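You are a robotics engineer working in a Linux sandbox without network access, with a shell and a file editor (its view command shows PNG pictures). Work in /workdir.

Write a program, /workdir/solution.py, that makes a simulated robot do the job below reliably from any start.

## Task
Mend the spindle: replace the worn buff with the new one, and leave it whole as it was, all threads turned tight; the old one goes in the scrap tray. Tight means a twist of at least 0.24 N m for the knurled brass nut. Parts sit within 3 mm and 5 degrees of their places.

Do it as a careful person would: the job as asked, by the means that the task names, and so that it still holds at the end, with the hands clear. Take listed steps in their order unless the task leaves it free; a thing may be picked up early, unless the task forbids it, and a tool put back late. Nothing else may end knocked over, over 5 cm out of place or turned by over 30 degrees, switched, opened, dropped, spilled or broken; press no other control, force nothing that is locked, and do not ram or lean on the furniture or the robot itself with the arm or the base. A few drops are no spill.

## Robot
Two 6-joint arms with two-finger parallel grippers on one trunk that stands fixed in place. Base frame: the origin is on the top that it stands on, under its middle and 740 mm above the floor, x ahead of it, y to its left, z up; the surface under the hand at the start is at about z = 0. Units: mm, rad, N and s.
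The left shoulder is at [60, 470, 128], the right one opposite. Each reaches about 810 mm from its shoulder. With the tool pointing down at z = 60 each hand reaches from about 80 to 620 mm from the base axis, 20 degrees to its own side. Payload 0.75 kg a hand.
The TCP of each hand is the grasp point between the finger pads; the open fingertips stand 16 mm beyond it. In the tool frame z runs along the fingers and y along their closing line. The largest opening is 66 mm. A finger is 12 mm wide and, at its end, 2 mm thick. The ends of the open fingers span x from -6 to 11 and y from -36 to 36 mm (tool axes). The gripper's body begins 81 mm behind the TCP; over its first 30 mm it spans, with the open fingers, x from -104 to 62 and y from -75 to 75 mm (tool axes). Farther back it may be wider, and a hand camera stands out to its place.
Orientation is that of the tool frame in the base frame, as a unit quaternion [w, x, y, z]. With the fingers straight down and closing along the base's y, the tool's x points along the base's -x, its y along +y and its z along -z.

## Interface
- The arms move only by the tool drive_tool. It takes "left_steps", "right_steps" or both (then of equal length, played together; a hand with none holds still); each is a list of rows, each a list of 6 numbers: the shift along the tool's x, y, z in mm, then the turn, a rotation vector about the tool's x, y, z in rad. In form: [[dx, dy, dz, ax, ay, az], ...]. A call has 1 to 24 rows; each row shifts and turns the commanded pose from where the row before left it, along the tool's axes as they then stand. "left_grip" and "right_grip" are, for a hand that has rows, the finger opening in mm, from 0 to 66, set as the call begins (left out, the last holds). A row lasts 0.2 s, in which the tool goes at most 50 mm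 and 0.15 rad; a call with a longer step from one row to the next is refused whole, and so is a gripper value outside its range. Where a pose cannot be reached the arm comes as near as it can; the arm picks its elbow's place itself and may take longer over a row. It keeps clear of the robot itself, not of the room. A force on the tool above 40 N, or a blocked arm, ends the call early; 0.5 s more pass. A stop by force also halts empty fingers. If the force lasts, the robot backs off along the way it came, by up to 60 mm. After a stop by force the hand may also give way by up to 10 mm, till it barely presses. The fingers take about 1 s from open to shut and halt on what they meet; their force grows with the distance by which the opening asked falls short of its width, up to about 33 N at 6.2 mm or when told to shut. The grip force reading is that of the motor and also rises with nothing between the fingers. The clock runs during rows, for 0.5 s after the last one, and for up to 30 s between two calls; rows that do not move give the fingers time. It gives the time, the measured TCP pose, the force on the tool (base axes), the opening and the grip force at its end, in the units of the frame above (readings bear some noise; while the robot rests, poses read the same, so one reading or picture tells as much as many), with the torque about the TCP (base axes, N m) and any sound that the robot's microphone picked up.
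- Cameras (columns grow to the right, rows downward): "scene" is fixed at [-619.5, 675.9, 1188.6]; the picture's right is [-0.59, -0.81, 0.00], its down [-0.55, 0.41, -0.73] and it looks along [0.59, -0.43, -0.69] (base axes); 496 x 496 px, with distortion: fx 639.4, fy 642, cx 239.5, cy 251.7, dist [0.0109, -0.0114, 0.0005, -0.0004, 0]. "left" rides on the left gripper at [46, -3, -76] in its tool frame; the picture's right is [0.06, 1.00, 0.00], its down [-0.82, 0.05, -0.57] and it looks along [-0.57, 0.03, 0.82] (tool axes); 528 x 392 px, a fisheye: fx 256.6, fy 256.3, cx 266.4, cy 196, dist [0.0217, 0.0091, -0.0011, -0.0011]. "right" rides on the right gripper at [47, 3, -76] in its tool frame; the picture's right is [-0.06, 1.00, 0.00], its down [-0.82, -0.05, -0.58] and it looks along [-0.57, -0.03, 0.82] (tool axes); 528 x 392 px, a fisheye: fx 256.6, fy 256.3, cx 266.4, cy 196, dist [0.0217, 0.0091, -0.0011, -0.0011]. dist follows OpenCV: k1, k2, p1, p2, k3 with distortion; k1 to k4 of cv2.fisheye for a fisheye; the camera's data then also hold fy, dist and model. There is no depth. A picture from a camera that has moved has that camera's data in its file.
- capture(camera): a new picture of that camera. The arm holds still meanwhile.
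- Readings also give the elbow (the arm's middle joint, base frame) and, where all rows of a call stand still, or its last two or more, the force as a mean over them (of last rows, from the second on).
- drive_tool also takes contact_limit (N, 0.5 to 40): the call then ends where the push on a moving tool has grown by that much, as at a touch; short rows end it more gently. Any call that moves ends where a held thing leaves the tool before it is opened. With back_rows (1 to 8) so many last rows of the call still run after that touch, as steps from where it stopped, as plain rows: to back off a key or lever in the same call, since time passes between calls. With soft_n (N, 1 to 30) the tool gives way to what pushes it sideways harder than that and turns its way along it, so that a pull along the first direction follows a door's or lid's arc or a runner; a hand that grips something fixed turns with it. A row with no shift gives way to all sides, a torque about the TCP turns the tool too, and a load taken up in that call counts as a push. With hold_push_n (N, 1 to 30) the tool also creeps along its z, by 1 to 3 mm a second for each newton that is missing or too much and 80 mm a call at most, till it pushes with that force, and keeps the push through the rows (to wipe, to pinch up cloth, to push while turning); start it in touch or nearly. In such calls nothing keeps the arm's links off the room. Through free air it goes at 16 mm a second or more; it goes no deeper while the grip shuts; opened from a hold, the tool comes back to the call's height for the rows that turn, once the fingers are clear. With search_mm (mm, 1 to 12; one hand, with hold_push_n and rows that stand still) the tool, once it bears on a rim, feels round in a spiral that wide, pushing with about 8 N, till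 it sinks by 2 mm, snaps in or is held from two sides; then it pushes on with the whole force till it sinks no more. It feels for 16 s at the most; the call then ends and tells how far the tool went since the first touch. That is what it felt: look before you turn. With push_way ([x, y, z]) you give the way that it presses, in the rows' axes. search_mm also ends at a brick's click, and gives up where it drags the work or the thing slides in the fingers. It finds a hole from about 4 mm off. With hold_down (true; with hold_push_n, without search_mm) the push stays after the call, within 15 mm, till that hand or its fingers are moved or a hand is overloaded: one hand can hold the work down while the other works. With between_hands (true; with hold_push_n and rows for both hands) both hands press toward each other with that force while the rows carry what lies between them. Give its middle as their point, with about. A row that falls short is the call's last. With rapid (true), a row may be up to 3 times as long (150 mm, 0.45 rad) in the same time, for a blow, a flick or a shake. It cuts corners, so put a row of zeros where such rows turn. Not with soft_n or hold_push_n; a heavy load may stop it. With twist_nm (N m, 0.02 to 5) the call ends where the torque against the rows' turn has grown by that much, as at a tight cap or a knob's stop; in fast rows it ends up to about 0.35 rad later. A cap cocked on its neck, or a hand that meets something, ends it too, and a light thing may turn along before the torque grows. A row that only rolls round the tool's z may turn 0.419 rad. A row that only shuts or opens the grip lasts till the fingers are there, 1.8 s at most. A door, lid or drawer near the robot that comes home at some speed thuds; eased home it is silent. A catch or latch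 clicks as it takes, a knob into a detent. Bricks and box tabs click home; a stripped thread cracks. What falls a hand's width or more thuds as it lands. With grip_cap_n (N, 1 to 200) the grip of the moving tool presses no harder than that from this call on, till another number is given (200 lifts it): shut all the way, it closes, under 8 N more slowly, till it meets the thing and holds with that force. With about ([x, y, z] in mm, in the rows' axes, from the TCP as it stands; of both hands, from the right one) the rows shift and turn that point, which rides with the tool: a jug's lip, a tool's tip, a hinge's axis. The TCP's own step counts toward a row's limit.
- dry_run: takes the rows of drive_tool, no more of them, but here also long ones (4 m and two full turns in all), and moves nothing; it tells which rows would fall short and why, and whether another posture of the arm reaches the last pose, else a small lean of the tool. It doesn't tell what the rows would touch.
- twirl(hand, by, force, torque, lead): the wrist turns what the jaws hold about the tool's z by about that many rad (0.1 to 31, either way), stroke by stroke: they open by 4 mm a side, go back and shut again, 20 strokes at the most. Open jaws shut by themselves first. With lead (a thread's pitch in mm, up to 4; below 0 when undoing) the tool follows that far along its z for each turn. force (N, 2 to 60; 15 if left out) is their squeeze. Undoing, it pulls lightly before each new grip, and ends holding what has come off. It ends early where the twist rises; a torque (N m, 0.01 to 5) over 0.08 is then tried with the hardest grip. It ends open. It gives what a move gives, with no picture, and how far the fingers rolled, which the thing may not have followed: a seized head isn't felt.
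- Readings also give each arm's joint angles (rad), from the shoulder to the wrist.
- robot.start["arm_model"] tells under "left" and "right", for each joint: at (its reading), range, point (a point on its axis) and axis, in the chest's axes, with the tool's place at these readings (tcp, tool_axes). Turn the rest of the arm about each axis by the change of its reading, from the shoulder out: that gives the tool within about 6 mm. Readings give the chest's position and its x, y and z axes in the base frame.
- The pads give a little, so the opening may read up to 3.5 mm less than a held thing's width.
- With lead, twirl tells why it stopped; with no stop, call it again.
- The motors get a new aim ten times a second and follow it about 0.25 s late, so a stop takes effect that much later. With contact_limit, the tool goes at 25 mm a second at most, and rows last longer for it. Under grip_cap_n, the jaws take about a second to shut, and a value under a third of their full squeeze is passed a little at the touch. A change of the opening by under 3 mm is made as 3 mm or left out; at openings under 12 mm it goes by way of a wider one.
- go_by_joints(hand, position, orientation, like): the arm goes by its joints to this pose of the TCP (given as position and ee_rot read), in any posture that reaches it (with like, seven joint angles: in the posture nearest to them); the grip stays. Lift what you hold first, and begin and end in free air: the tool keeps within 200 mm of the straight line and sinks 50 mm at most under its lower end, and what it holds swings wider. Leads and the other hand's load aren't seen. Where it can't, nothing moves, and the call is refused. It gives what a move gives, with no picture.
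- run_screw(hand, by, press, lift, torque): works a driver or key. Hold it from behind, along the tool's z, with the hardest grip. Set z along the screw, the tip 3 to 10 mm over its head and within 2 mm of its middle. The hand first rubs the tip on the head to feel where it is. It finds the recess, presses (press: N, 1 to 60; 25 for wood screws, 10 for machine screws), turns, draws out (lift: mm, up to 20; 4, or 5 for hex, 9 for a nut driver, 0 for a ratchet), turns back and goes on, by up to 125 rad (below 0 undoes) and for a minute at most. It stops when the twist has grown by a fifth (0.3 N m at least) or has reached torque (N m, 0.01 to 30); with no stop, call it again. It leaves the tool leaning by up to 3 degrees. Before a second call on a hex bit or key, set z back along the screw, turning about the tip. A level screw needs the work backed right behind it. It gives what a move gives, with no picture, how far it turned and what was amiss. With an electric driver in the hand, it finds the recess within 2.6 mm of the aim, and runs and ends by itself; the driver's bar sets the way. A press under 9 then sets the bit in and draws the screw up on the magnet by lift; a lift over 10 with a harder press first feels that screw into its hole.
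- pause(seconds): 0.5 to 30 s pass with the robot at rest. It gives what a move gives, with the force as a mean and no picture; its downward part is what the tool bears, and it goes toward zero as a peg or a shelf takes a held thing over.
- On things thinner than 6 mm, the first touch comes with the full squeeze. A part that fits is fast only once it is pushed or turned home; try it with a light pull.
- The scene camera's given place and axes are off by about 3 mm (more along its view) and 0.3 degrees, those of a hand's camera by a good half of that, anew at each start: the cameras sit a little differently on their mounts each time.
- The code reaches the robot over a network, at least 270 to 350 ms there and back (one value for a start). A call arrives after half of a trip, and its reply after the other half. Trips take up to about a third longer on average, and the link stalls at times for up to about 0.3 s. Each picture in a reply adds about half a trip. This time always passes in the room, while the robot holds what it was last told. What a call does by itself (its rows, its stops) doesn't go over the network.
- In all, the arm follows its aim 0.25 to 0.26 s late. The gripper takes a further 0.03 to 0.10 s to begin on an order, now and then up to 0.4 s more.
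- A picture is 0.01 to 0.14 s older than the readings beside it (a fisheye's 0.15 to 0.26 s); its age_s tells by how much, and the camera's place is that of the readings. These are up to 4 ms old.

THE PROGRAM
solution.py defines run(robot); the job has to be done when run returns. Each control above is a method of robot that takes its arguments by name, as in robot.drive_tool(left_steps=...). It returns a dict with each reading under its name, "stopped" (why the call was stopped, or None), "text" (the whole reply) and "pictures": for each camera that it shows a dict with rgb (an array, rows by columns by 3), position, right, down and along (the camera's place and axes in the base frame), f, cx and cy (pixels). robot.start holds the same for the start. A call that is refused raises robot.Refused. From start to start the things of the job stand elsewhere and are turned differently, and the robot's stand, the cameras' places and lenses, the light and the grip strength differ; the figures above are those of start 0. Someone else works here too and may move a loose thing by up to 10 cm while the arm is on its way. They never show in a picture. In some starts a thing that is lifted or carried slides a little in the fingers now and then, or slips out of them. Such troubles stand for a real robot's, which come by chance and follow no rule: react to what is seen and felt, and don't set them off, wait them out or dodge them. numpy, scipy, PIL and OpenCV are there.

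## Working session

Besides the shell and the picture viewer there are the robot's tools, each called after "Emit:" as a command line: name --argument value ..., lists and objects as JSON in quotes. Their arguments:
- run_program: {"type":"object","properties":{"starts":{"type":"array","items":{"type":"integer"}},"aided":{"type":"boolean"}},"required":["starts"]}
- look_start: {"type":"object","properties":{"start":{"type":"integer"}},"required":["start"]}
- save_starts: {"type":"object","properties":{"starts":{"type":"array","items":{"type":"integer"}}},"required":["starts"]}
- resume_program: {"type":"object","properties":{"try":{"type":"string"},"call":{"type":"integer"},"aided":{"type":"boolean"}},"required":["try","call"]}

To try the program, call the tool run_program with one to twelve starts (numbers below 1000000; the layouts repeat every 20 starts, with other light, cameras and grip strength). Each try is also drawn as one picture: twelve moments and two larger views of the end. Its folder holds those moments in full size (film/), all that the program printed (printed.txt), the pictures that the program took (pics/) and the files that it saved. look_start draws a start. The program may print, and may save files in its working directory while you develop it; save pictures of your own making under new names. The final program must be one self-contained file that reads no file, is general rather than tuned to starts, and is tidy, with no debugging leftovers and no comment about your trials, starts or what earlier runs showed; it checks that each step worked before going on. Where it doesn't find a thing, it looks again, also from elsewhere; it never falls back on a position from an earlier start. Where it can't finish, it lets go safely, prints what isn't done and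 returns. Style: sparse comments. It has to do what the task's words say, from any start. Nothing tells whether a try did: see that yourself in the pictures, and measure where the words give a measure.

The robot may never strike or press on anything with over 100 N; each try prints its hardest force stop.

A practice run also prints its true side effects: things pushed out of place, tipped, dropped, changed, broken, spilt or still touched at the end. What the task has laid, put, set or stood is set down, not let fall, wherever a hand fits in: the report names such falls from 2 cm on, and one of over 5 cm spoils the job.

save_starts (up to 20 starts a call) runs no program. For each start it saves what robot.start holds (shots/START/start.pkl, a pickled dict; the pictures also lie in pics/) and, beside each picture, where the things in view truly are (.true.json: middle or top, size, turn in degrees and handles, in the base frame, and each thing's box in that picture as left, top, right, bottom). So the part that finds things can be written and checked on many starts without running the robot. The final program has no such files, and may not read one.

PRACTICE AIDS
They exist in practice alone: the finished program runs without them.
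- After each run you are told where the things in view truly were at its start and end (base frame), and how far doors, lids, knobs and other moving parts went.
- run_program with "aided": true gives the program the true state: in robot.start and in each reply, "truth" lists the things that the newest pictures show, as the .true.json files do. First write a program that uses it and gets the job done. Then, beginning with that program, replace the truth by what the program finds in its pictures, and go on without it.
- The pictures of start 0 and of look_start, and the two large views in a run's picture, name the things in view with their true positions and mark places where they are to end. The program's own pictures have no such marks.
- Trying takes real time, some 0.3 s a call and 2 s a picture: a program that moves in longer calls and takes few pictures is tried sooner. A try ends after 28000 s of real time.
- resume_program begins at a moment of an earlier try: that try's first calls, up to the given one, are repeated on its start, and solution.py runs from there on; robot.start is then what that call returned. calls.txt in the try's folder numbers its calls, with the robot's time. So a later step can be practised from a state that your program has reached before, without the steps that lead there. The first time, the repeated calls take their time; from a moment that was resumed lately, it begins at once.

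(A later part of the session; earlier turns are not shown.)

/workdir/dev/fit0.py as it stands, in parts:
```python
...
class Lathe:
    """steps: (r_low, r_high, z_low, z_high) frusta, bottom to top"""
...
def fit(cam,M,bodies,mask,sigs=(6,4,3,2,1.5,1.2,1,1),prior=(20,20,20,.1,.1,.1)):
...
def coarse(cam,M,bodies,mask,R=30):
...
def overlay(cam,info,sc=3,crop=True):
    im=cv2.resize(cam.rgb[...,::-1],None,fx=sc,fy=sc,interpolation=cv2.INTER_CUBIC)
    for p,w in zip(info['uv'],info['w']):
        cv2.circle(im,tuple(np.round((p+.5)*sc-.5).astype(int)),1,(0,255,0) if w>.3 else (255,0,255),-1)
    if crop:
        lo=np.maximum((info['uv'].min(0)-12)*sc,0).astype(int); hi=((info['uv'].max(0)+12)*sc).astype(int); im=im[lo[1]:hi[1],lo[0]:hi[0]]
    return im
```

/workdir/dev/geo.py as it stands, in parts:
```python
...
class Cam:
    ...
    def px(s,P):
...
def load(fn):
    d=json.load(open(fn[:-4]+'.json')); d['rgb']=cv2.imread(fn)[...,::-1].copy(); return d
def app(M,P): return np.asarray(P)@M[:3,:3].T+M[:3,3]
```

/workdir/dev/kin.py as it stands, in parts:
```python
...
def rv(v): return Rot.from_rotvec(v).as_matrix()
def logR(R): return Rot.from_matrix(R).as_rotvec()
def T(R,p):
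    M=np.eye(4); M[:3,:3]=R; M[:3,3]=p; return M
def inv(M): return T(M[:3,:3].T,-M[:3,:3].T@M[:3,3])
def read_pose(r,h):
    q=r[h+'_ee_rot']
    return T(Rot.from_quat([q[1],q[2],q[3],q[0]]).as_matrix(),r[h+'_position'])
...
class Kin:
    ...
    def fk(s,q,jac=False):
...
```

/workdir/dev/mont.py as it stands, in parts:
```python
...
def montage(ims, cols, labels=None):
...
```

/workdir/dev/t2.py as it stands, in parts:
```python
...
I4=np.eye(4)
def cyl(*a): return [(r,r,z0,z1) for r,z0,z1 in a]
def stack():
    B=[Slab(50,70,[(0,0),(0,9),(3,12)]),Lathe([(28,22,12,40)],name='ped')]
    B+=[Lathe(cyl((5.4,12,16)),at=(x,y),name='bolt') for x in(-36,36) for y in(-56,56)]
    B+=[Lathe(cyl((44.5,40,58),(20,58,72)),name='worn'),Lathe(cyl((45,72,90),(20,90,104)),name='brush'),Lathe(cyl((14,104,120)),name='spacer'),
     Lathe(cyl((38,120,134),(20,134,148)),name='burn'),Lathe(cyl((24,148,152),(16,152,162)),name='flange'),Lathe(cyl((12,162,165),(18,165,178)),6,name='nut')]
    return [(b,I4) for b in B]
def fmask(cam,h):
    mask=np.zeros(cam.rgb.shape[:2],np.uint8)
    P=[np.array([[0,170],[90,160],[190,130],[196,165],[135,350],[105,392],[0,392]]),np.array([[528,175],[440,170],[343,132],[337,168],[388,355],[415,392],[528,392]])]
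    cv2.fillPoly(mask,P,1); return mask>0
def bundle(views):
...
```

View /workdir/view/a.png

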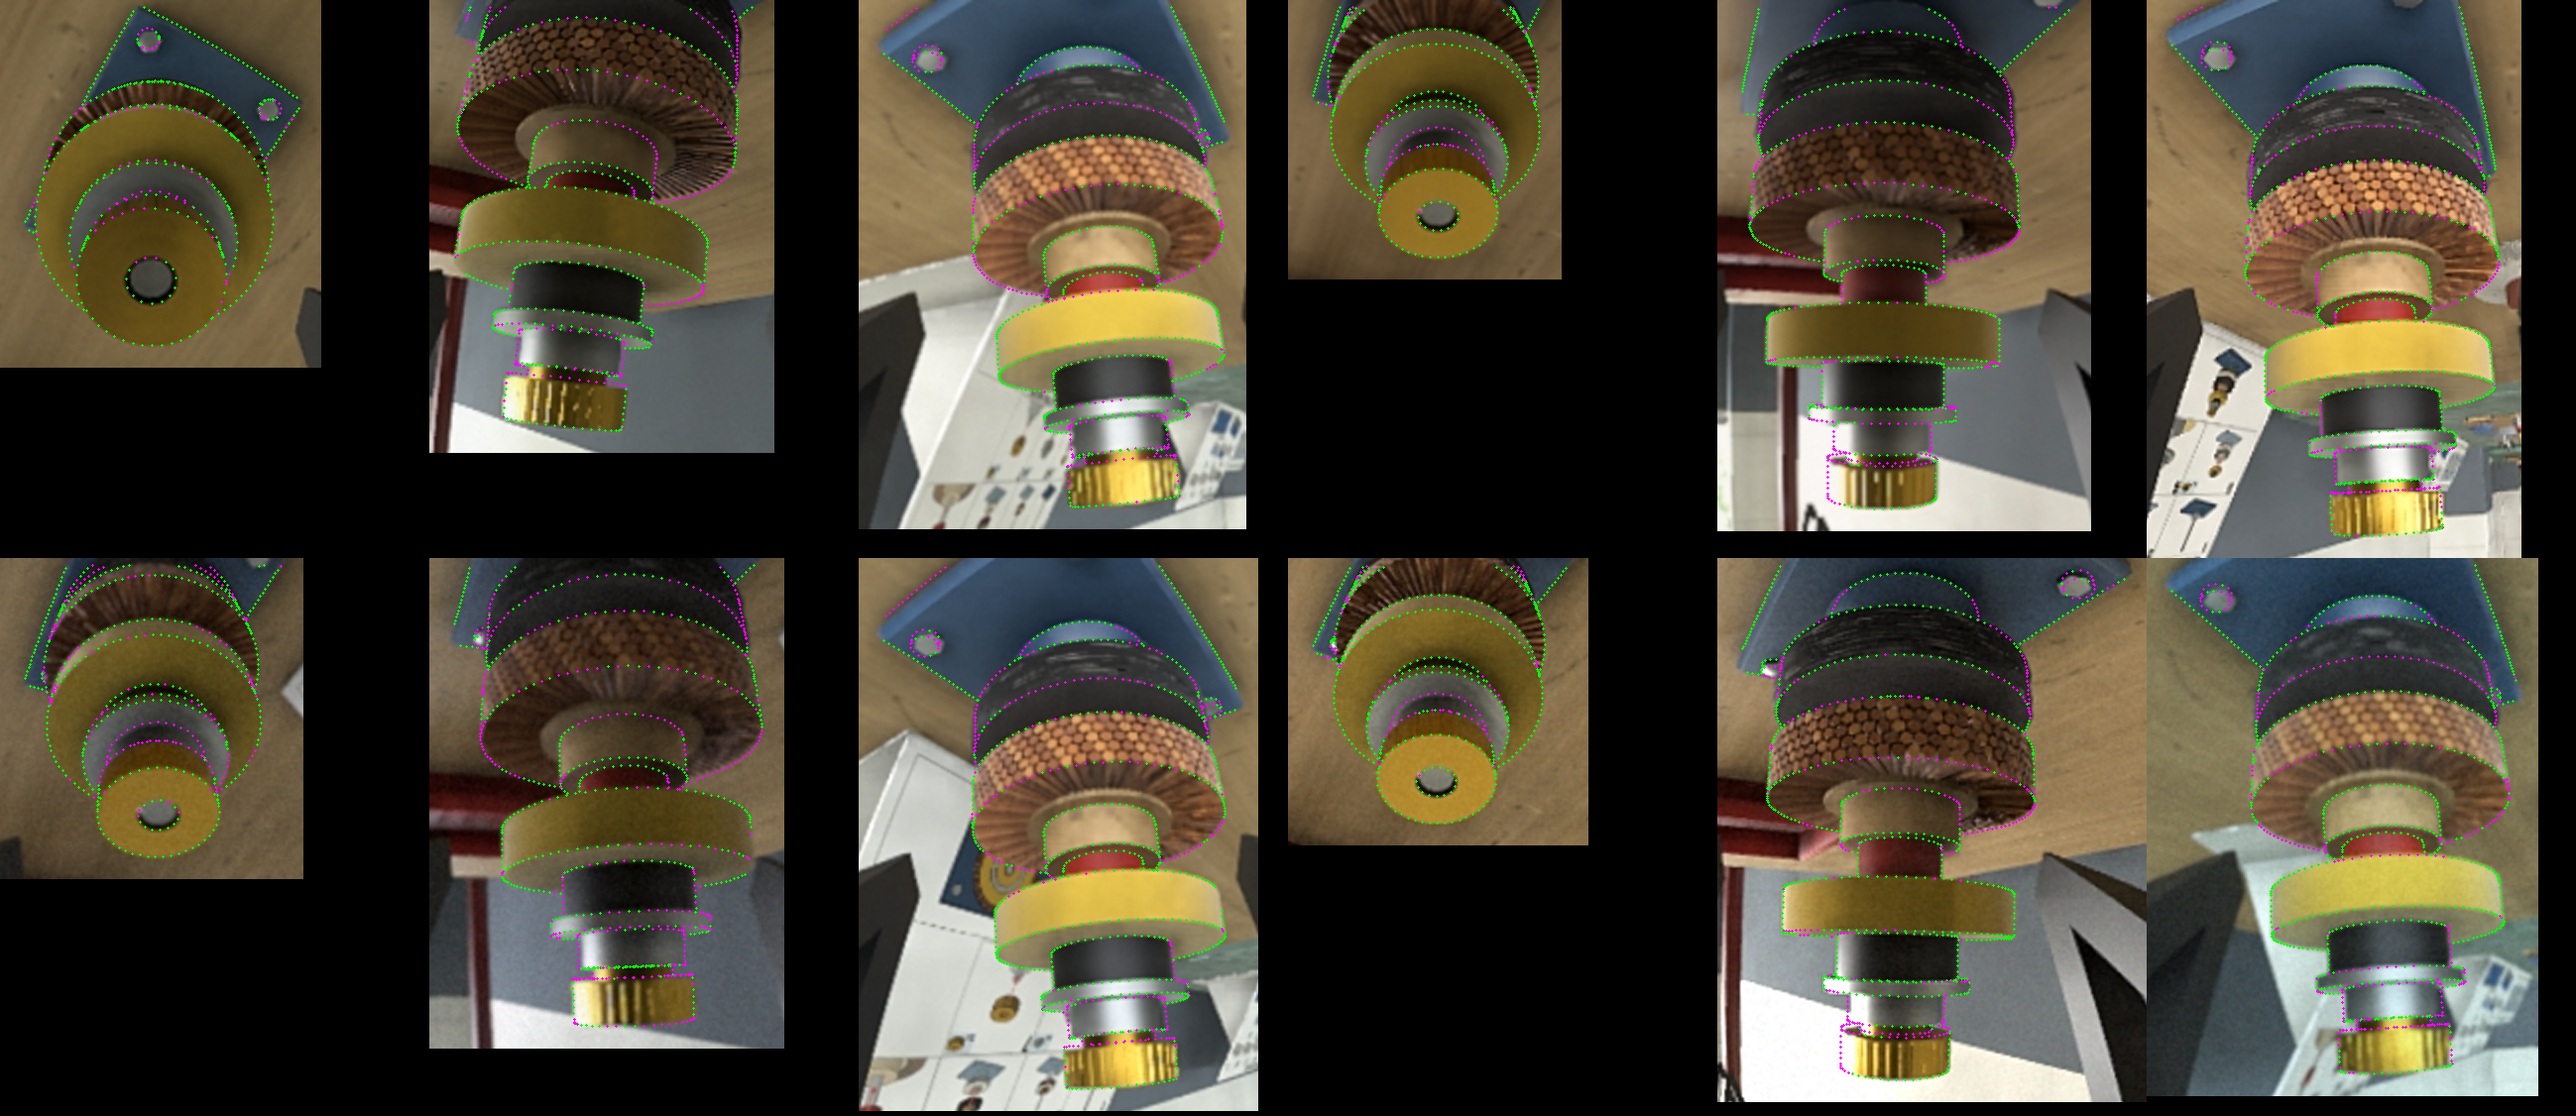

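```bash
cd /workdir; sed -i 's/Slab(50,70,\[(0,0),(0,9),(3,12)\]),Lathe(\[(28,22,12,40)\]/Slab(50,70,[(0,0),(0,8.3),(3,11.7)]),Lathe([(29.5,22,12,40)]/; s/(5.4,12,16)/(5.4,12,15)/; s/(16,152,162)/(15,152,162)/; s/(12,162,165),(18,165,178)/(11,162,166),(18,166,178)/; s/(45,72,90),(20,90,104)/(45,72,89.5),(27,89.5,90),(20,90,104)/; s/(44.5,40,58)/(44.8,40,58)/' dev/t2.py
python3 dev/t2.py | grep -E 'bolt|ped|plate|nut|flange|brush ring r27'
cat > dev/t3.py <<'E'
from t2 import *
L=pickle.load(open('runs/003_start0/log.pkl','rb')); S=T(np.eye(3),[260,0,0])
for e in L:
    if e['pic'] is None: continue
    cam=Cam(e['pic']); mask=fmask(cam,'left')
    M,sc=coarse(cam,inv(cam.T)@S,stack(),mask)
    M,info=fit(cam,M,stack(),mask,sigs=(6,4,3,2,2,1.5,1.5,1.5))
    Tc=S@inv(M); P=read_pose(e['r'],'left'); E=Tc@inv(cam.T); p=np.array([260,0,150.])
    print(P[:3,3]-[235,60,150],app(E,p)-p,np.degrees(logR(E[:3,:3])),'%.2f'%(info['w']>.3).mean())
views=[];ims=[]
for d in sorted(glob.glob('runs/004*')):
    L=pickle.load(open(d+'/log.pkl','rb')); S=T(np.eye(3),[*L[0]['N'],0])
    for e in L:
        if e['tag']!='buff': continue
        cam=Cam(e['pic']); mask=fmask(cam,e['h']); B=[(Lathe(cyl((44.8,0,18),(20,18,32)),6.3,name='buff'),I4)]
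        M,sc=coarse(cam,inv(cam.T)@S,B,mask)
        M,info=fit(cam,M,B,mask,sigs=(6,4,3,2,2,1.5,1.5,1.5))
        Tc=S@inv(M); P=read_pose(e['r'],e['h']); E=Tc@inv(cam.T); p=np.array([*L[0]['N'],25])
        print(d[9:],e['h'][0],'%.2f'%sc,app(E,p)-p,np.degrees(logR(E[:3,:3])),'%.2f'%(info['w']>.3).mean())
        views.append((cam,M,info)); ims.append(overlay(cam,info,3))
bundle(views)
cv2.imwrite('view/a.png',montage(ims[:10],5))
E
python3 dev/t3.py
```

```text
bolt ring r5.4 z12.0         dr -0.45(0.04) dz -0.51(0.05) n 3665 w 0.35
bolt ring r5.4 z15.0         dr  0.11(0.03) dz -0.35(0.07) n 2132 w 0.38
bolt side r5.4 z12.0         dr -0.01(0.07) dz  0.00(1.50) n 330 w 0.28
brush ring r27.0 z89.5       dr -0.11(0.04) dz -0.05(0.05) n 2226 w 0.31
brush ring r27.0 z90.0       dr -0.18(0.03) dz -0.06(0.04) n 2764 w 0.33
flange ring r15.0 z152.0     dr -0.19(0.04) dz -0.00(0.04) n 1495 w 0.42
flange ring r15.0 z162.0     dr -0.10(0.04) dz  0.32(0.03) n 1560 w 0.44
flange ring r24.0 z148.0     dr -0.09(0.02) dz -0.03(0.01) n 3313 w 0.66
flange ring r24.0 z152.0     dr  0.09(0.02) dz  0.11(0.02) n 4327 w 0.56
flange side r15.0 z152.0     dr -0.02(0.03) dz -0.00(1.50) n 710 w 0.52
flange side r24.0 z148.0     dr  0.05(0.04) dz -0.00(1.50) n 436 w 0.66
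nut ring r11.0 z162.0        dr  0.37(0.17) dz  0.31(0.04) n 508 w 0.53
nut ring r11.0 z166.0        dr  0.07(0.10) dz  0.15(0.04) n 571 w 0.42
nut ring r18.0 z166.0        dr -0.19(0.02) dz  0.13(0.02) n 2840 w 0.60
nut ring r18.0 z178.0        dr -0.02(0.02) dz  0.03(0.02) n 3837 w 0.73
nut ring r6.0 z162.0         dr  0.22(0.72) dz  0.40(0.06) n 163 w 0.52
nut ring r6.0 z178.0         dr  0.07(0.03) dz  0.02(0.04) n 915 w 0.69
nut side r11.0 z162.0        dr  0.32(0.08) dz  0.00(1.50) n 122 w 0.32
nut side r18.0 z166.0        dr  0.03(0.02) dz  0.02(1.50) n 1526 w 0.61
ped ring r29.5 z12.0         dr  0.21(0.06) dz  0.73(0.09) n 1526 w 0.41
ped side r29.5 z12.0         dr -0.06(0.40) dz -0.01(1.45) n 206 w 0.25
plate 0 -1 ring0             dr  0.22(0.05) dz  1.91(0.25) n 2721 w 0.84
plate 0 -1 ring1             dr  0.30(0.07) dz -1.72(1.04) n 870 w 0.79
plate 0 1 ring1              dr -0.80(0.12) dz  1.34(0.21) n 1403 w 0.81
plate 0 1 ring2              dr  1.00(0.28) dz -0.45(0.23) n 596 w 0.74
plate 1 -1 ring0             dr  0.18(0.11) dz  1.57(0.21) n 815 w 0.45
plate 1 -1 ring1             dr -0.18(0.19) dz -0.71(0.46) n 174 w 0.78
plate 1 -1 ring2             dr -0.09(0.58) dz -0.04(0.37) n 134 w 0.54
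plate 1 1 ring0              dr  0.03(0.12) dz  0.84(0.19) n 755 w 0.47
plate 1 1 ring1              dr  0.08(0.17) dz -0.23(0.45) n 182 w 0.89
plate 1 1 ring2              dr  0.37(0.63) dz -0.24(0.41) n 111 w 0.55
[ 3.4  2.6 -0.2] [ 0.96  6.83 -2.5 ] [ 1.21  0.75 -0.43] 0.64
[ 2.1  3.4 -4.6] [ 0.63  7.02 -2.91] [ 1.29  0.74 -0.36] 0.63
[ 1.3  4.6 -5. ] [ 0.83  7.03 -3.07] [ 1.35  0.79 -0.29] 0.63
[ 1.1  3.9 -1.4] [ 0.46  7.15 -2.99] [ 1.26  0.76 -0.39] 0.62
[2.4 1.9 1.8] [ 0.51  7.09 -2.95] [ 1.18  0.74 -0.44] 0.64
[2.5 1.3 1.2] [ 0.56  7.06 -2.7 ] [ 1.25  0.72 -0.41] 0.65
[ 2.3  1.5 -3.8] [ 0.71  6.96 -2.88] [ 1.24  0.71 -0.41] 0.67
[ 2.3  1.3 -8.4] [ 0.89  6.63 -2.93] [ 1.38  0.73 -0.33] 0.66
[  0.5   3.7 -11.1] [ 1.13  6.4  -2.97] [ 1.49  0.83 -0.38] 0.68
[  0.1   3.3 -10.6] [ 0.57  6.8  -2.93] [ 1.45  0.81 -0.36] 0.67
[  5.4   5.3 -10. ] [ 0.27  6.67 -2.9 ] [ 1.33  0.8  -0.42] 0.65
[10.4  7.8 -9.3] [ 0.07  6.46 -2.84] [ 1.25  0.85 -0.52] 0.66
[ 9.8  7.  -9. ] [ 0.21  6.52 -2.87] [ 1.29  0.83 -0.39] 0.66
[ 5.1  5.  -8.5] [ 0.56  6.76 -2.66] [ 1.39  0.78 -0.23] 0.66
[-0.9  1.7 -8. ] [ 1.12  7.09 -2.99] [ 1.41  0.77 -0.25] 0.65
[-4.8 -0.2 -7.4] [ 1.15  7.   -3.02] [ 1.37  0.74 -0.27] 0.65
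[-1.1  1.3 -7.3] [ 0.89  6.7  -2.76] [ 1.4   0.76 -0.28] 0.66
[-0.5  1.4 -6.9] [ 0.63  6.69 -2.9 ] [ 1.35  0.79 -0.35] 0.64
[ 2.  -3.4 -5.6] [ 1.04  7.06 -2.6 ] [ 1.24  0.72 -0.36] 0.64
[ 4.7 -8.5 -5.8] [ 0.89  7.01 -2.68] [ 1.21  0.72 -0.31] 0.63
[ 4.3 -7.  -7.7] [ 1.1   6.87 -2.68] [ 1.34  0.74 -0.27] 0.66
[ 1.4 -1.5 -8.3] [ 0.85  6.7  -2.95] [ 1.37  0.77 -0.25] 0.67
[-1.   3.7 -8.4] [ 0.73  6.64 -2.84] [ 1.34  0.81 -0.34] 0.68
[-2.1  6.6 -7.3] [ 0.57  6.8  -3.15] [ 1.3   0.79 -0.34] 0.65
[-0.8  4.4 -6.7] [ 0.87  6.65 -3.08] [ 1.36  0.77 -0.3 ] 0.66
start1 l 0.86 [-8.87 -3.2  -3.97] [ 0.05  1.24 -0.52] 0.74
start1 l 0.78 [-4.53 -0.77 -2.65] [-1.87  1.58 -0.66] 0.67
start1 l 0.73 [-2.92 -1.03 -1.82] [-1.75  2.05  1.06] 0.62
start1 l 0.67 [ 0.7   1.34 -0.08] [-1.38  2.8   2.93] 0.76
start1 l 0.85 [-11.85  -4.76  -5.03] [ 1.21  1.39 -2.85] 0.83
start12 l 0.88 [-1.82 -4.1  -0.3 ] [ 0.69 -0.09 -2.43] 0.69
start12 l 0.83 [-1.81 -2.21  0.58] [-1.62 -0.37 -4.67] 0.63
start12 l 0.81 [-1.14 -1.81  1.62] [-1.08 -1.18 -2.35] 0.62
start12 l 0.72 [0.09 1.47 4.26] [-0.07 -1.97 -1.05] 0.74
start12 l 0.88 [ 0.1  -4.28 -0.96] [ 1.87 -0.69 -0.09] 0.74
start17 l 0.82 [9.58 7.29 3.66] [ 4.19 -3.03 -1.64] 0.70
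start17 l 0.57 [4.99 4.42 4.78] [ 1.08 -1.78 -3.37] 0.57
start17 l 0.55 [1.05 5.28 3.4 ] [ 1.73 -2.72 -0.79] 0.58
start17 l 0.53 [-3.69  3.44  0.08] [ 1.81 -3.25 -3.26] 0.53
start17 l 0.86 [12.99  9.19  1.4 ] [ 4.08 -1.72 -3.77] 0.77
start3 l 0.89 [ 6.99  6.66 -0.59] [ 1.87 -1.78 -1.7 ] 0.71
start3 l 0.82 [4.04 5.4  0.46] [-0.24 -1.75  0.89] 0.66
start3 l 0.76 [2.67 5.23 0.51] [ 0.44 -1.71  1.3 ] 0.74
start3 l 0.72 [1.24 5.34 0.6 ] [ 0.87 -1.21  1.82] 0.74
start3 l 0.91 [ 7.82  7.92 -1.25] [ 2.68 -0.86  2.67] 0.78
buff ring r20.0 z18.0        dr -0.36(0.34) dz -0.13(0.69) n 424 w 0.34
buff ring r20.0 z32.0        dr -0.08(0.34) dz -0.03(0.71) n 1000 w 0.62
buff ring r44.8 z0.0         dr  0.06(0.76) dz -0.12(0.86) n 301 w 0.54
buff ring r44.8 z18.0        dr  0.03(0.76) dz  0.14(0.68) n 2082 w 0.62
buff ring r6.3 z32.0         dr -0.25(0.12) dz  0.14(0.71) n 300 w 0.47
buff side r20.0 z18.0        dr -0.18(0.34) dz  0.01(1.50) n 320 w 0.46
buff side r44.8 z0.0         dr  0.14(0.76) dz -0.02(1.50) n 240 w 0.47
```

View /workdir/view/a.png

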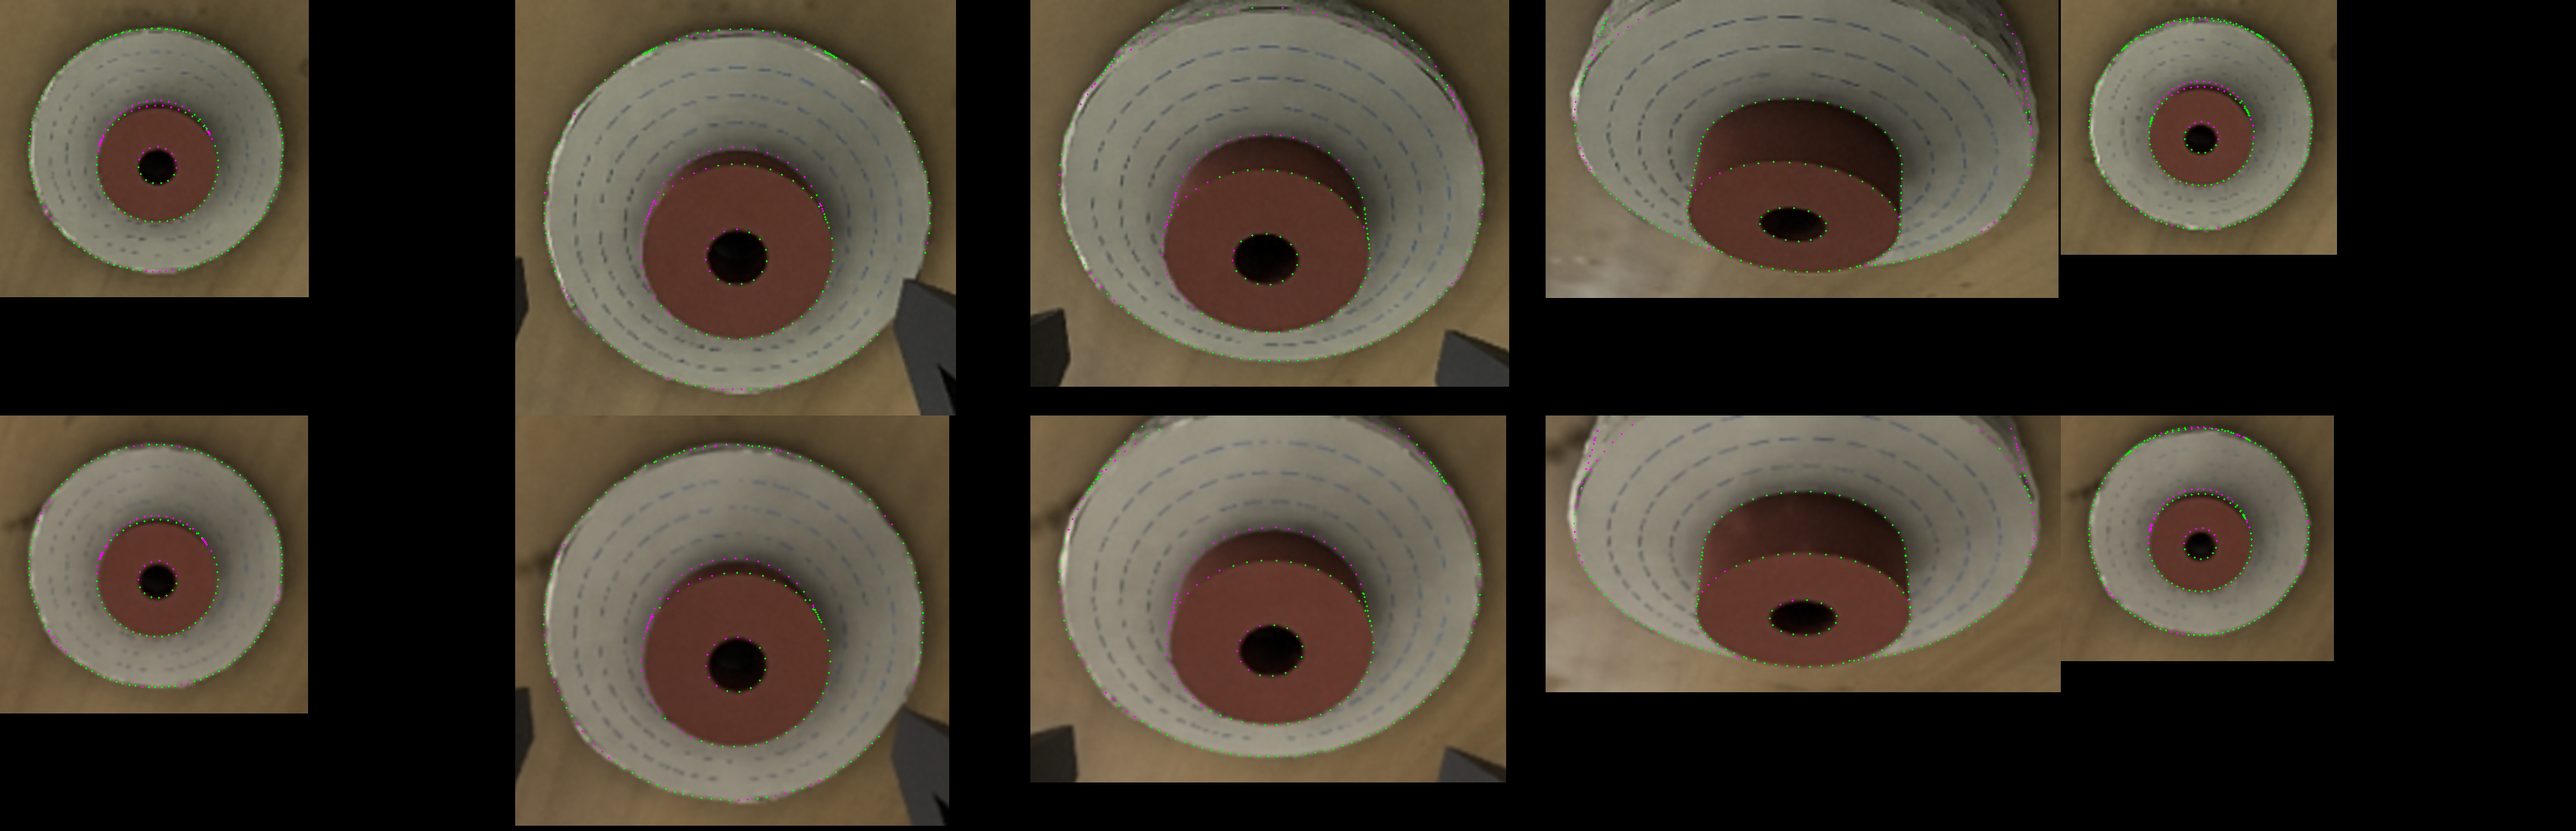

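```bash
cd /workdir
cat > dev/t4.py <<'E'
from t2 import *
out=[]
for d in sorted(glob.glob('runs/004*')):
    L=pickle.load(open(d+'/log.pkl','rb'))
    for e in L:
        if e['tag'] not in('stack','buff'): continue
        S=T(np.eye(3),[*L[0]['S' if e['tag']=='stack' else 'N'],0])
        B=stack() if e['tag']=='stack' else [(Lathe(cyl((44.8,0,18),(20,18,32)),6,name='buff'),I4)]
        cam=Cam(e['pic']); mask=fmask(cam,e['h'])
        M,sc=coarse(cam,inv(cam.T)@S,B,mask)
        best=None
        for sp in((-.15,-.07,0,.07,.15) if e['tag']=='stack' else (0,)):
            M1,info=fit(cam,M@T(rv([0,0,sp]),[0,0,0]),B,mask,sigs=(4,3,2,1.5,1.5))
            if best is None or info['w'].mean()>best[1]['w'].mean(): best=(M1,info)
        M,info=best
        out.append(dict(run=d,h=e['h'],tag=e['tag'],r=e['r'],start=L[0]['r'],M=M,S=S,camT=cam.T,H=info['H']))
for o in out: o['start']={k:v for k,v in o['start'].items() if k!='pictures'}
pickle.dump(out,open('view/meas.pkl','wb'))
E
python3 dev/t4.py
cat > dev/t5.py <<'E'
from geo import *
import pickle,sys
from scipy.optimize import least_squares
np.set_printoptions(suppress=True,precision=2,linewidth=200)
out=pickle.load(open('view/meas.pkl','rb'))
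def grav(K,q):
    M,Jm=K.fk(q,True); pts=[];F=np.eye(4);A=[];P=[]
    for a,p,d in zip(K.ax,K.pt,q-K.q0):
        A.append(F[:3,:3]@a); P.append(F[:3,:3]@p+F[:3,3]); R=rv(a*d); F=F@T(R,p-R@p)
    ms=[(1,.8,(P[1]+P[2])/2),(2,.35,(P[2]+P[3])/2),(3,.4,(P[3]+P[4])/2),(4,.12,(P[4]+P[5])/2),(5,.6,app(M,[-15,0,-95]))]
    return np.array([sum(m*9.81*np.cross(c-P[j],[0,0,-1])@A[j] for k,m,c in ms if k>=j) for j in range(6)])/1000
for mode in sys.argv[1:]:
 print('MODE',mode)
 for run in sorted({o['run'] for o in out}):
  for h in('left','right'):
    O=[o for o in out if o['run']==run and o['h']==h]; K=Kin(O[0]['start'],h)
    for o in O:
        P=read_pose(o['r'],h); o['q']=np.array(o['r'][h+'_joint angles'])[J]; o['g']=grav(K,o['q']); o['F']=K.fk(o['q']); o['mount']=inv(P)@o['camT']
    mount=O[0]['mount']; qm=np.mean([o['q'] for o in O],0)
    def res(x,show=False):
        R=[];E=[]
        for o in O:
            dq=x[:6]*.02+('g' in mode)*x[6:12]*.01*o['g']+('s' in mode)*x[12:18]*.01*(o['q']-qm)
            Tc=K.fk(o['q']+dq)@inv(o['F'])@o['camT']@T(rv(x[21:24]*(.03 if 'm' in mode else .003)),x[18:21]*(4 if 'm' in mode else 1.7))
            Mp=inv(Tc)@o['S']; e=np.r_[Mp[:3,3]-o['M'][:3,3],logR(Mp[:3,:3]@o['M'][:3,:3].T)]
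            H=o['H']-np.diag(1/np.array([20,20,20,.1,.1,.1])**2)*.9999
            C=np.linalg.inv(H)*6+np.diag([.15,.15,.15,.001,.001,.001])**2
            R.append(np.linalg.solve(np.linalg.cholesky(C),e))
            p=[0,0,150 if o['tag']=='stack' else 25]
            E.append(np.r_[app(Mp,p)-app(o['M'],p),np.degrees(np.cross(Mp[:3,2],o['M'][:3,2]))])
        if show: return np.array(E)
        return np.r_[np.concatenate(R),x]
    s=least_squares(res,np.zeros(24),loss='soft_l1'); E=res(s.x,True); st=np.array([o['tag']=='stack' for o in O])
    print(run[9:],h[0],'cost %.0f'%s.cost,'rms',np.sqrt((E[st]**2).mean(0)),'off',s.x[:6]*20,'g',s.x[7:11]*10 if 'g' in mode else '','s',s.x[12:18] if 's' in mode else '','mnt',s.x[18:21]*(4 if 'm' in mode else 1.7),s.x[21:]*(30 if 'm' in mode else 3))
E
python3 dev/t5.py o g gs gm
```

```text
MODE o
start1 l cost 47 rms [0.23 0.36 0.34 0.15 0.04 0.08] off [-11.82  -7.4   12.73  47.79 -12.44  26.76] g  s  mnt [0.69 0.98 0.5 ] [ 0.5  11.03  1.67]
start1 r cost 31 rms [0.32 0.29 0.48 0.2  0.05 0.08] off [-9.51 -5.74 11.66 25.83  1.71 37.99] g  s  mnt [-1.62 -0.33 -0.35] [-0.27  1.7   2.22]
start12 l cost 101 rms [0.94 0.55 0.5  0.21 0.07 0.18] off [  7.    -2.9    2.21  12.08  -9.12 -42.96] g  s  mnt [-0.22  0.53 -1.85] [-1.8  10.66  5.53]
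start12 r cost 24 rms [0.28 0.25 0.31 0.15 0.04 0.08] off [-6.52  0.08 -0.   32.37  5.12 -3.95] g  s  mnt [-0.14  0.45 -0.3 ] [ -1.07 -10.43  -2.94]
start17 l cost 65 rms [0.24 0.47 1.32 0.24 0.03 0.1 ] off [ 17.13   8.55  -4.62 -58.93   4.86 -29.51] g  s  mnt [-0.97  2.61 -6.63] [ 4.61 -3.14 -0.88]
start17 r cost 88 rms [1.17 0.5  1.08 0.29 0.07 0.25] off [-12.    14.92 -13.29  14.91  49.29  11.81] g  s  mnt [-4.25  1.41  0.22] [-3.02  6.02  4.06]
start3 l cost 32 rms [0.21 0.25 0.35 0.17 0.03 0.09] off [ 10.12  -2.44   3.63 -28.82  -0.2    3.55] g  s  mnt [ 2.    0.38 -1.92] [-0.93  1.99  0.79]
start3 r cost 55 rms [0.29 0.63 0.55 0.27 0.03 0.11] off [  2.73 -15.01   6.82 -16.5  -44.26  57.97] g  s  mnt [ 8.27 -3.56 -1.74] [0.01 7.19 3.33]
MODE g
start1 l cost 35 rms [0.23 0.18 0.42 0.14 0.03 0.07] off [-11.89 -16.47  20.19  47.91 -14.21  26.28] g [ 1.17 -1.45 -0.24  7.05] s  mnt [0.63 0.73 1.46] [ 0.82 11.41  1.68]
start1 r cost 23 rms [0.32 0.15 0.49 0.18 0.04 0.08] off [ -9.28 -11.91  23.05  25.87   0.56  38.  ] g [ 0.62 -2.44  0.02  4.12] s  mnt [-1.68 -0.27  0.6 ] [0.11 1.62 2.12]
start12 l cost 75 rms [0.92 0.18 0.53 0.17 0.06 0.17] off [  7.   -15.73  16.08  12.17 -10.58 -43.98] g [ 2.17 -3.01 -0.73 11.15] s  mnt [-0.27  0.75 -0.36] [-1.37 11.13  5.29]
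start12 r cost 21 rms [0.27 0.16 0.34 0.14 0.04 0.07] off [-6.65 -4.99  8.19 32.38  4.19 -4.06] g [ 0.59 -1.83 -1.11  3.44] s  mnt [-0.06  0.45  0.32] [ -0.84 -10.42  -3.02]
start17 l cost 53 rms [0.24 0.21 0.95 0.22 0.03 0.11] off [ 17.41   0.45   0.36 -59.39  -1.11 -29.06] g [ 0.21 -0.98  0.32 21.31] s  mnt [-1.05  0.88 -5.03] [ 5.56 -3.5  -0.89]
start17 r cost 77 rms [1.14 0.26 0.7  0.14 0.06 0.25] off [-13.25   8.04  -2.78  14.63  44.54  12.17] g [-0.61 -1.58 -0.47 13.71] s  mnt [-3.72  0.35  2.32] [-2.1   6.58  4.22]
start3 l cost 24 rms [0.2  0.15 0.34 0.15 0.03 0.09] off [ 10.2   -7.73  11.65 -28.73  -0.94   3.37] g [ 0.63 -1.83 -0.25  5.97] s  mnt [ 1.99  0.36 -1.14] [-0.62  2.07  0.88]
start3 r cost 37 rms [0.3  0.2  0.63 0.3  0.03 0.11] off [  3.17 -24.77  24.55 -16.8  -44.79  57.64] g [ 1.42 -3.96 -0.37 -1.28] s  mnt [ 7.95 -2.77 -1.15] [-0.04  8.01  3.71]
MODE gs
start1 l cost 33 rms [0.22 0.23 0.45 0.14 0.04 0.07] off [-12.   -10.17  22.32  47.93 -14.44  26.33] g [-0.03 -1.91 -0.23  3.07] s [-0.12  0.07 -0.26  0.17 -0.15 -0.14] mnt [0.57 0.98 1.15] [ 0.78 11.35  1.7 ]
start1 r cost 23 rms [0.32 0.1  0.36 0.18 0.04 0.08] off [ -9.32 -19.56  20.16  25.85   2.85  37.98] g [ 1.94 -1.81  0.04  2.81] s [-0.24 -0.19  0.3   0.2   0.04 -0.13] mnt [-1.68 -0.65  0.99] [0.19 1.63 2.12]
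start12 l cost 73 rms [0.92 0.22 0.58 0.15 0.06 0.17] off [  7.19  -9.34  15.95  12.27  -9.37 -44.35] g [ 0.4  -2.72 -0.78  4.19] s [-0.19  0.36 -0.28 -0.15 -0.3   0.12] mnt [-0.22  1.09 -0.55] [-1.39 11.44  5.04]
start12 r cost 20 rms [0.27 0.12 0.25 0.13 0.04 0.07] off [-6.73 -9.    4.31 32.35  6.49 -4.02] g [ 1.17 -0.83 -1.1   0.58] s [ 0.08  0.1   0.24  0.05 -0.01 -0.02] mnt [-0.03  0.11  0.59] [ -0.79 -10.36  -3.04]
start17 l cost 48 rms [0.26 0.3  1.05 0.23 0.02 0.11] off [ 17.34   8.1    7.28 -59.36   1.37 -29.23] g [-0.62 -2.94  0.45  8.63] s [ 0.03 -0.66 -0.54 -0.31 -0.41  0.12] mnt [-1.    1.42 -5.81] [ 5.06 -3.56 -0.93]
start17 r cost 74 rms [1.13 0.23 0.44 0.14 0.06 0.25] off [-13.04  -5.76  -5.83  14.46  46.54  12.4 ] g [ 2.11 -1.16 -0.44 15.87] s [-0.57 -0.56  0.55  0.63  0.25 -0.18] mnt [-3.83 -0.33  2.9 ] [-2.17  6.69  4.25]
start3 l cost 24 rms [0.2  0.16 0.33 0.15 0.03 0.09] off [ 10.15  -8.59  12.3  -28.71  -0.32   3.37] g [ 0.91 -2.02 -0.26  4.84] s [ 0.03 -0.21 -0.04 -0.19 -0.08  0.13] mnt [ 1.97  0.36 -1.09] [-0.56  2.1   0.89]
start3 r cost 36 rms [0.29 0.16 0.58 0.3  0.03 0.11] off [  3.05 -22.13  20.26 -16.72 -43.79  57.52] g [ 1.   -2.89 -0.37 -2.94] s [ 0.27  0.36  0.11 -0.46  0.02  0.55] mnt [ 8.01 -2.93 -1.14] [-0.07  8.01  3.7 ]
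MODE gm
start1 l cost 31 rms [0.22 0.18 0.43 0.14 0.03 0.06] off [-11.57 -16.97  20.6   47.92 -21.74   8.72] g [ 1.21 -1.51 -0.11  7.57] s  mnt [-0.05  0.17  0.74] [  8.4   22.43 -12.29]
start1 r cost 22 rms [0.32 0.15 0.48 0.18 0.05 0.08] off [ -8.04 -12.11  23.19  25.7    3.23   9.34] g [ 0.61 -2.45  0.06  4.48] s  mnt [-1.01 -0.09  0.98] [ -2.68 -14.53  26.17]
start12 l cost 68 rms [0.85 0.18 0.54 0.17 0.05 0.16] off [  7.05 -15.2   15.83  12.88  21.61 -11.28] g [ 2.15 -2.99 -0.19 10.36] s  mnt [0.95 3.3  2.98] [-33.57  -7.89  32.14]
start12 r cost 17 rms [0.25 0.16 0.34 0.14 0.03 0.06] off [-6.41 -4.8   8.11 33.05 18.74 -0.25] g [ 0.58 -1.81 -0.97  3.13] s  mnt [-0.14  1.59  1.84] [-15.38  -8.58  -6.42]
start17 l cost 48 rms [0.21 0.21 0.94 0.22 0.03 0.11] off [ 17.26   0.1    0.01 -58.28 -12.59  -7.85] g [ 0.22 -0.85 -0.03 21.61] s  mnt [ 0.1   0.11 -6.19] [ 17.27 -14.63  17.73]
start17 r cost 69 rms [1.08 0.26 0.7  0.14 0.05 0.25] off [-11.57   9.14  -3.26  14.36  65.53   2.12] g [-0.71 -1.49 -0.49 11.6 ] s  mnt [-3.98  1.97  4.38] [-23.03   2.24  13.87]
start3 l cost 23 rms [0.19 0.15 0.34 0.15 0.03 0.09] off [ 10.37  -7.48  11.47 -28.58   2.25  -0.71] g [ 0.61 -1.81 -0.25  5.69] s  mnt [ 1.8   0.59 -0.85] [-3.82  4.64 -2.48]
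start3 r cost 29 rms [0.29 0.2  0.62 0.3  0.04 0.12] off [ -0.25 -24.45  24.33 -17.54 -37.91  17.05] g [ 1.39 -4.01 -0.68 -1.49] s  mnt [11.9  -2.13 -0.38] [ -6.8  -13.11  37.8 ]
```

```bash
cd /workdir; cat > dev/t6.py <<'E'
from geo import *; from mont import montage
import pickle,glob
np.set_printoptions(suppress=True,precision=2,linewidth=200)
for s in range(0,20,2):
    d=pickle.load(open(f'shots/{s}/start.pkl','rb'))
    o=[]
    for h in('left','right'):
        c=Cam(d['pictures'][h]); m=inv(read_pose(d,h))@c.T
        o+=[h[0],m[:3,3].round(1),np.degrees(logR(m[:3,:3])).round(1),c.f[0],c.c,c.rgb.shape[:2]]
    print(s,*o)
L=pickle.load(open('runs/004_start1/log.pkl','rb')); ims=[]
F=[e for e in L if e['tag'] in('finger',)]
for e in [[e for e in L if e['tag']=='buff'][-1],F[1],F[2],F[4]]:
    cam=Cam(e['pic']); m=inv(inv(read_pose(e['r'],'left'))@cam.T); g=e['r']['left_finger_gap']; print(g)
    im=cv2.resize(cv2.convertScaleAbs(cam.rgb[...,::-1],alpha=1.6),None,fx=1.8,fy=1.8,interpolation=cv2.INTER_CUBIC)
    for sg in(-1,1):
        for x,z in[(-6,16),(6,16),(0,0)]:
            cv2.circle(im,tuple(np.round((cam.px(app(m,[x,sg*g/2,z]))+.5)*1.8).astype(int)),2,(0,255,0),-1)
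    ims.append(im)
cv2.imwrite('view/a.png',montage(ims,2))
E
python3 dev/t6.py
```

```text
0 l [ 44.9  -3.  -75.1] [-28.2 -26.3  83.6] 256.6 [266.4 196. ] (392, 528) r [ 46.2   3.6 -76.1] [-27.  -28.4  90.3] 256.6 [266.4 196. ] (392, 528)
2 l [ 46.4  -4.2 -75.5] [-28.1 -26.5  83.6] 256.6 [266.4 196. ] (392, 528) r [ 45.9   2.7 -76.4] [-26.9 -28.5  90.3] 256.6 [266.4 196. ] (392, 528)
4 l [ 47.5  -1.6 -75.2] [-28.1 -26.5  83.6] 256.6 [266.4 196. ] (392, 528) r [ 47.2   2.7 -75.9] [-26.9 -28.7  90.1] 256.6 [266.4 196. ] (392, 528)
6 l [ 45.4  -1.1 -75.2] [-28.  -26.4  83.6] 256.6 [266.4 196. ] (392, 528) r [ 46.7   3.2 -76.1] [-26.9 -28.5  90.2] 256.6 [266.4 196. ] (392, 528)
8 l [ 45.2  -2.8 -75.2] [-28.1 -26.4  83.6] 256.6 [266.4 196. ] (392, 528) r [ 45.9   3.3 -75.9] [-26.9 -28.4  90.3] 256.6 [266.4 196. ] (392, 528)
10 l [ 48.   -2.9 -75.1] [-28.  -26.5  83.5] 256.6 [266.4 196. ] (392, 528) r [ 46.4   2.2 -75.9] [-26.7 -28.6  90.2] 256.6 [266.4 196. ] (392, 528)
12 l [ 45.4  -3.4 -75.1] [-28.  -26.4  83.6] 256.6 [266.4 196. ] (392, 528) r [ 45.8   3.  -76. ] [-26.8 -28.5  90.1] 256.6 [266.4 196. ] (392, 528)
14 l [ 48.1  -3.  -75.5] [-28.  -26.4  83.7] 256.6 [266.4 196. ] (392, 528) r [ 46.5   2.  -76.1] [-26.9 -28.4  90.2] 256.6 [266.4 196. ] (392, 528)
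16 l [ 47.9  -3.7 -75.1] [-28.  -26.5  83.6] 256.6 [266.4 196. ] (392, 528) r [ 46.4   2.3 -76.2] [-26.9 -28.6  90.2] 256.6 [266.4 196. ] (392, 528)
18 l [ 47.9  -3.2 -75.2] [-28.2 -26.4  83.7] 256.6 [266.4 196. ] (392, 528) r [ 46.7   2.3 -75.9] [-27.  -28.6  90.3] 256.6 [266.4 196. ] (392, 528)
66.1
40.0
28.0
0.0
```

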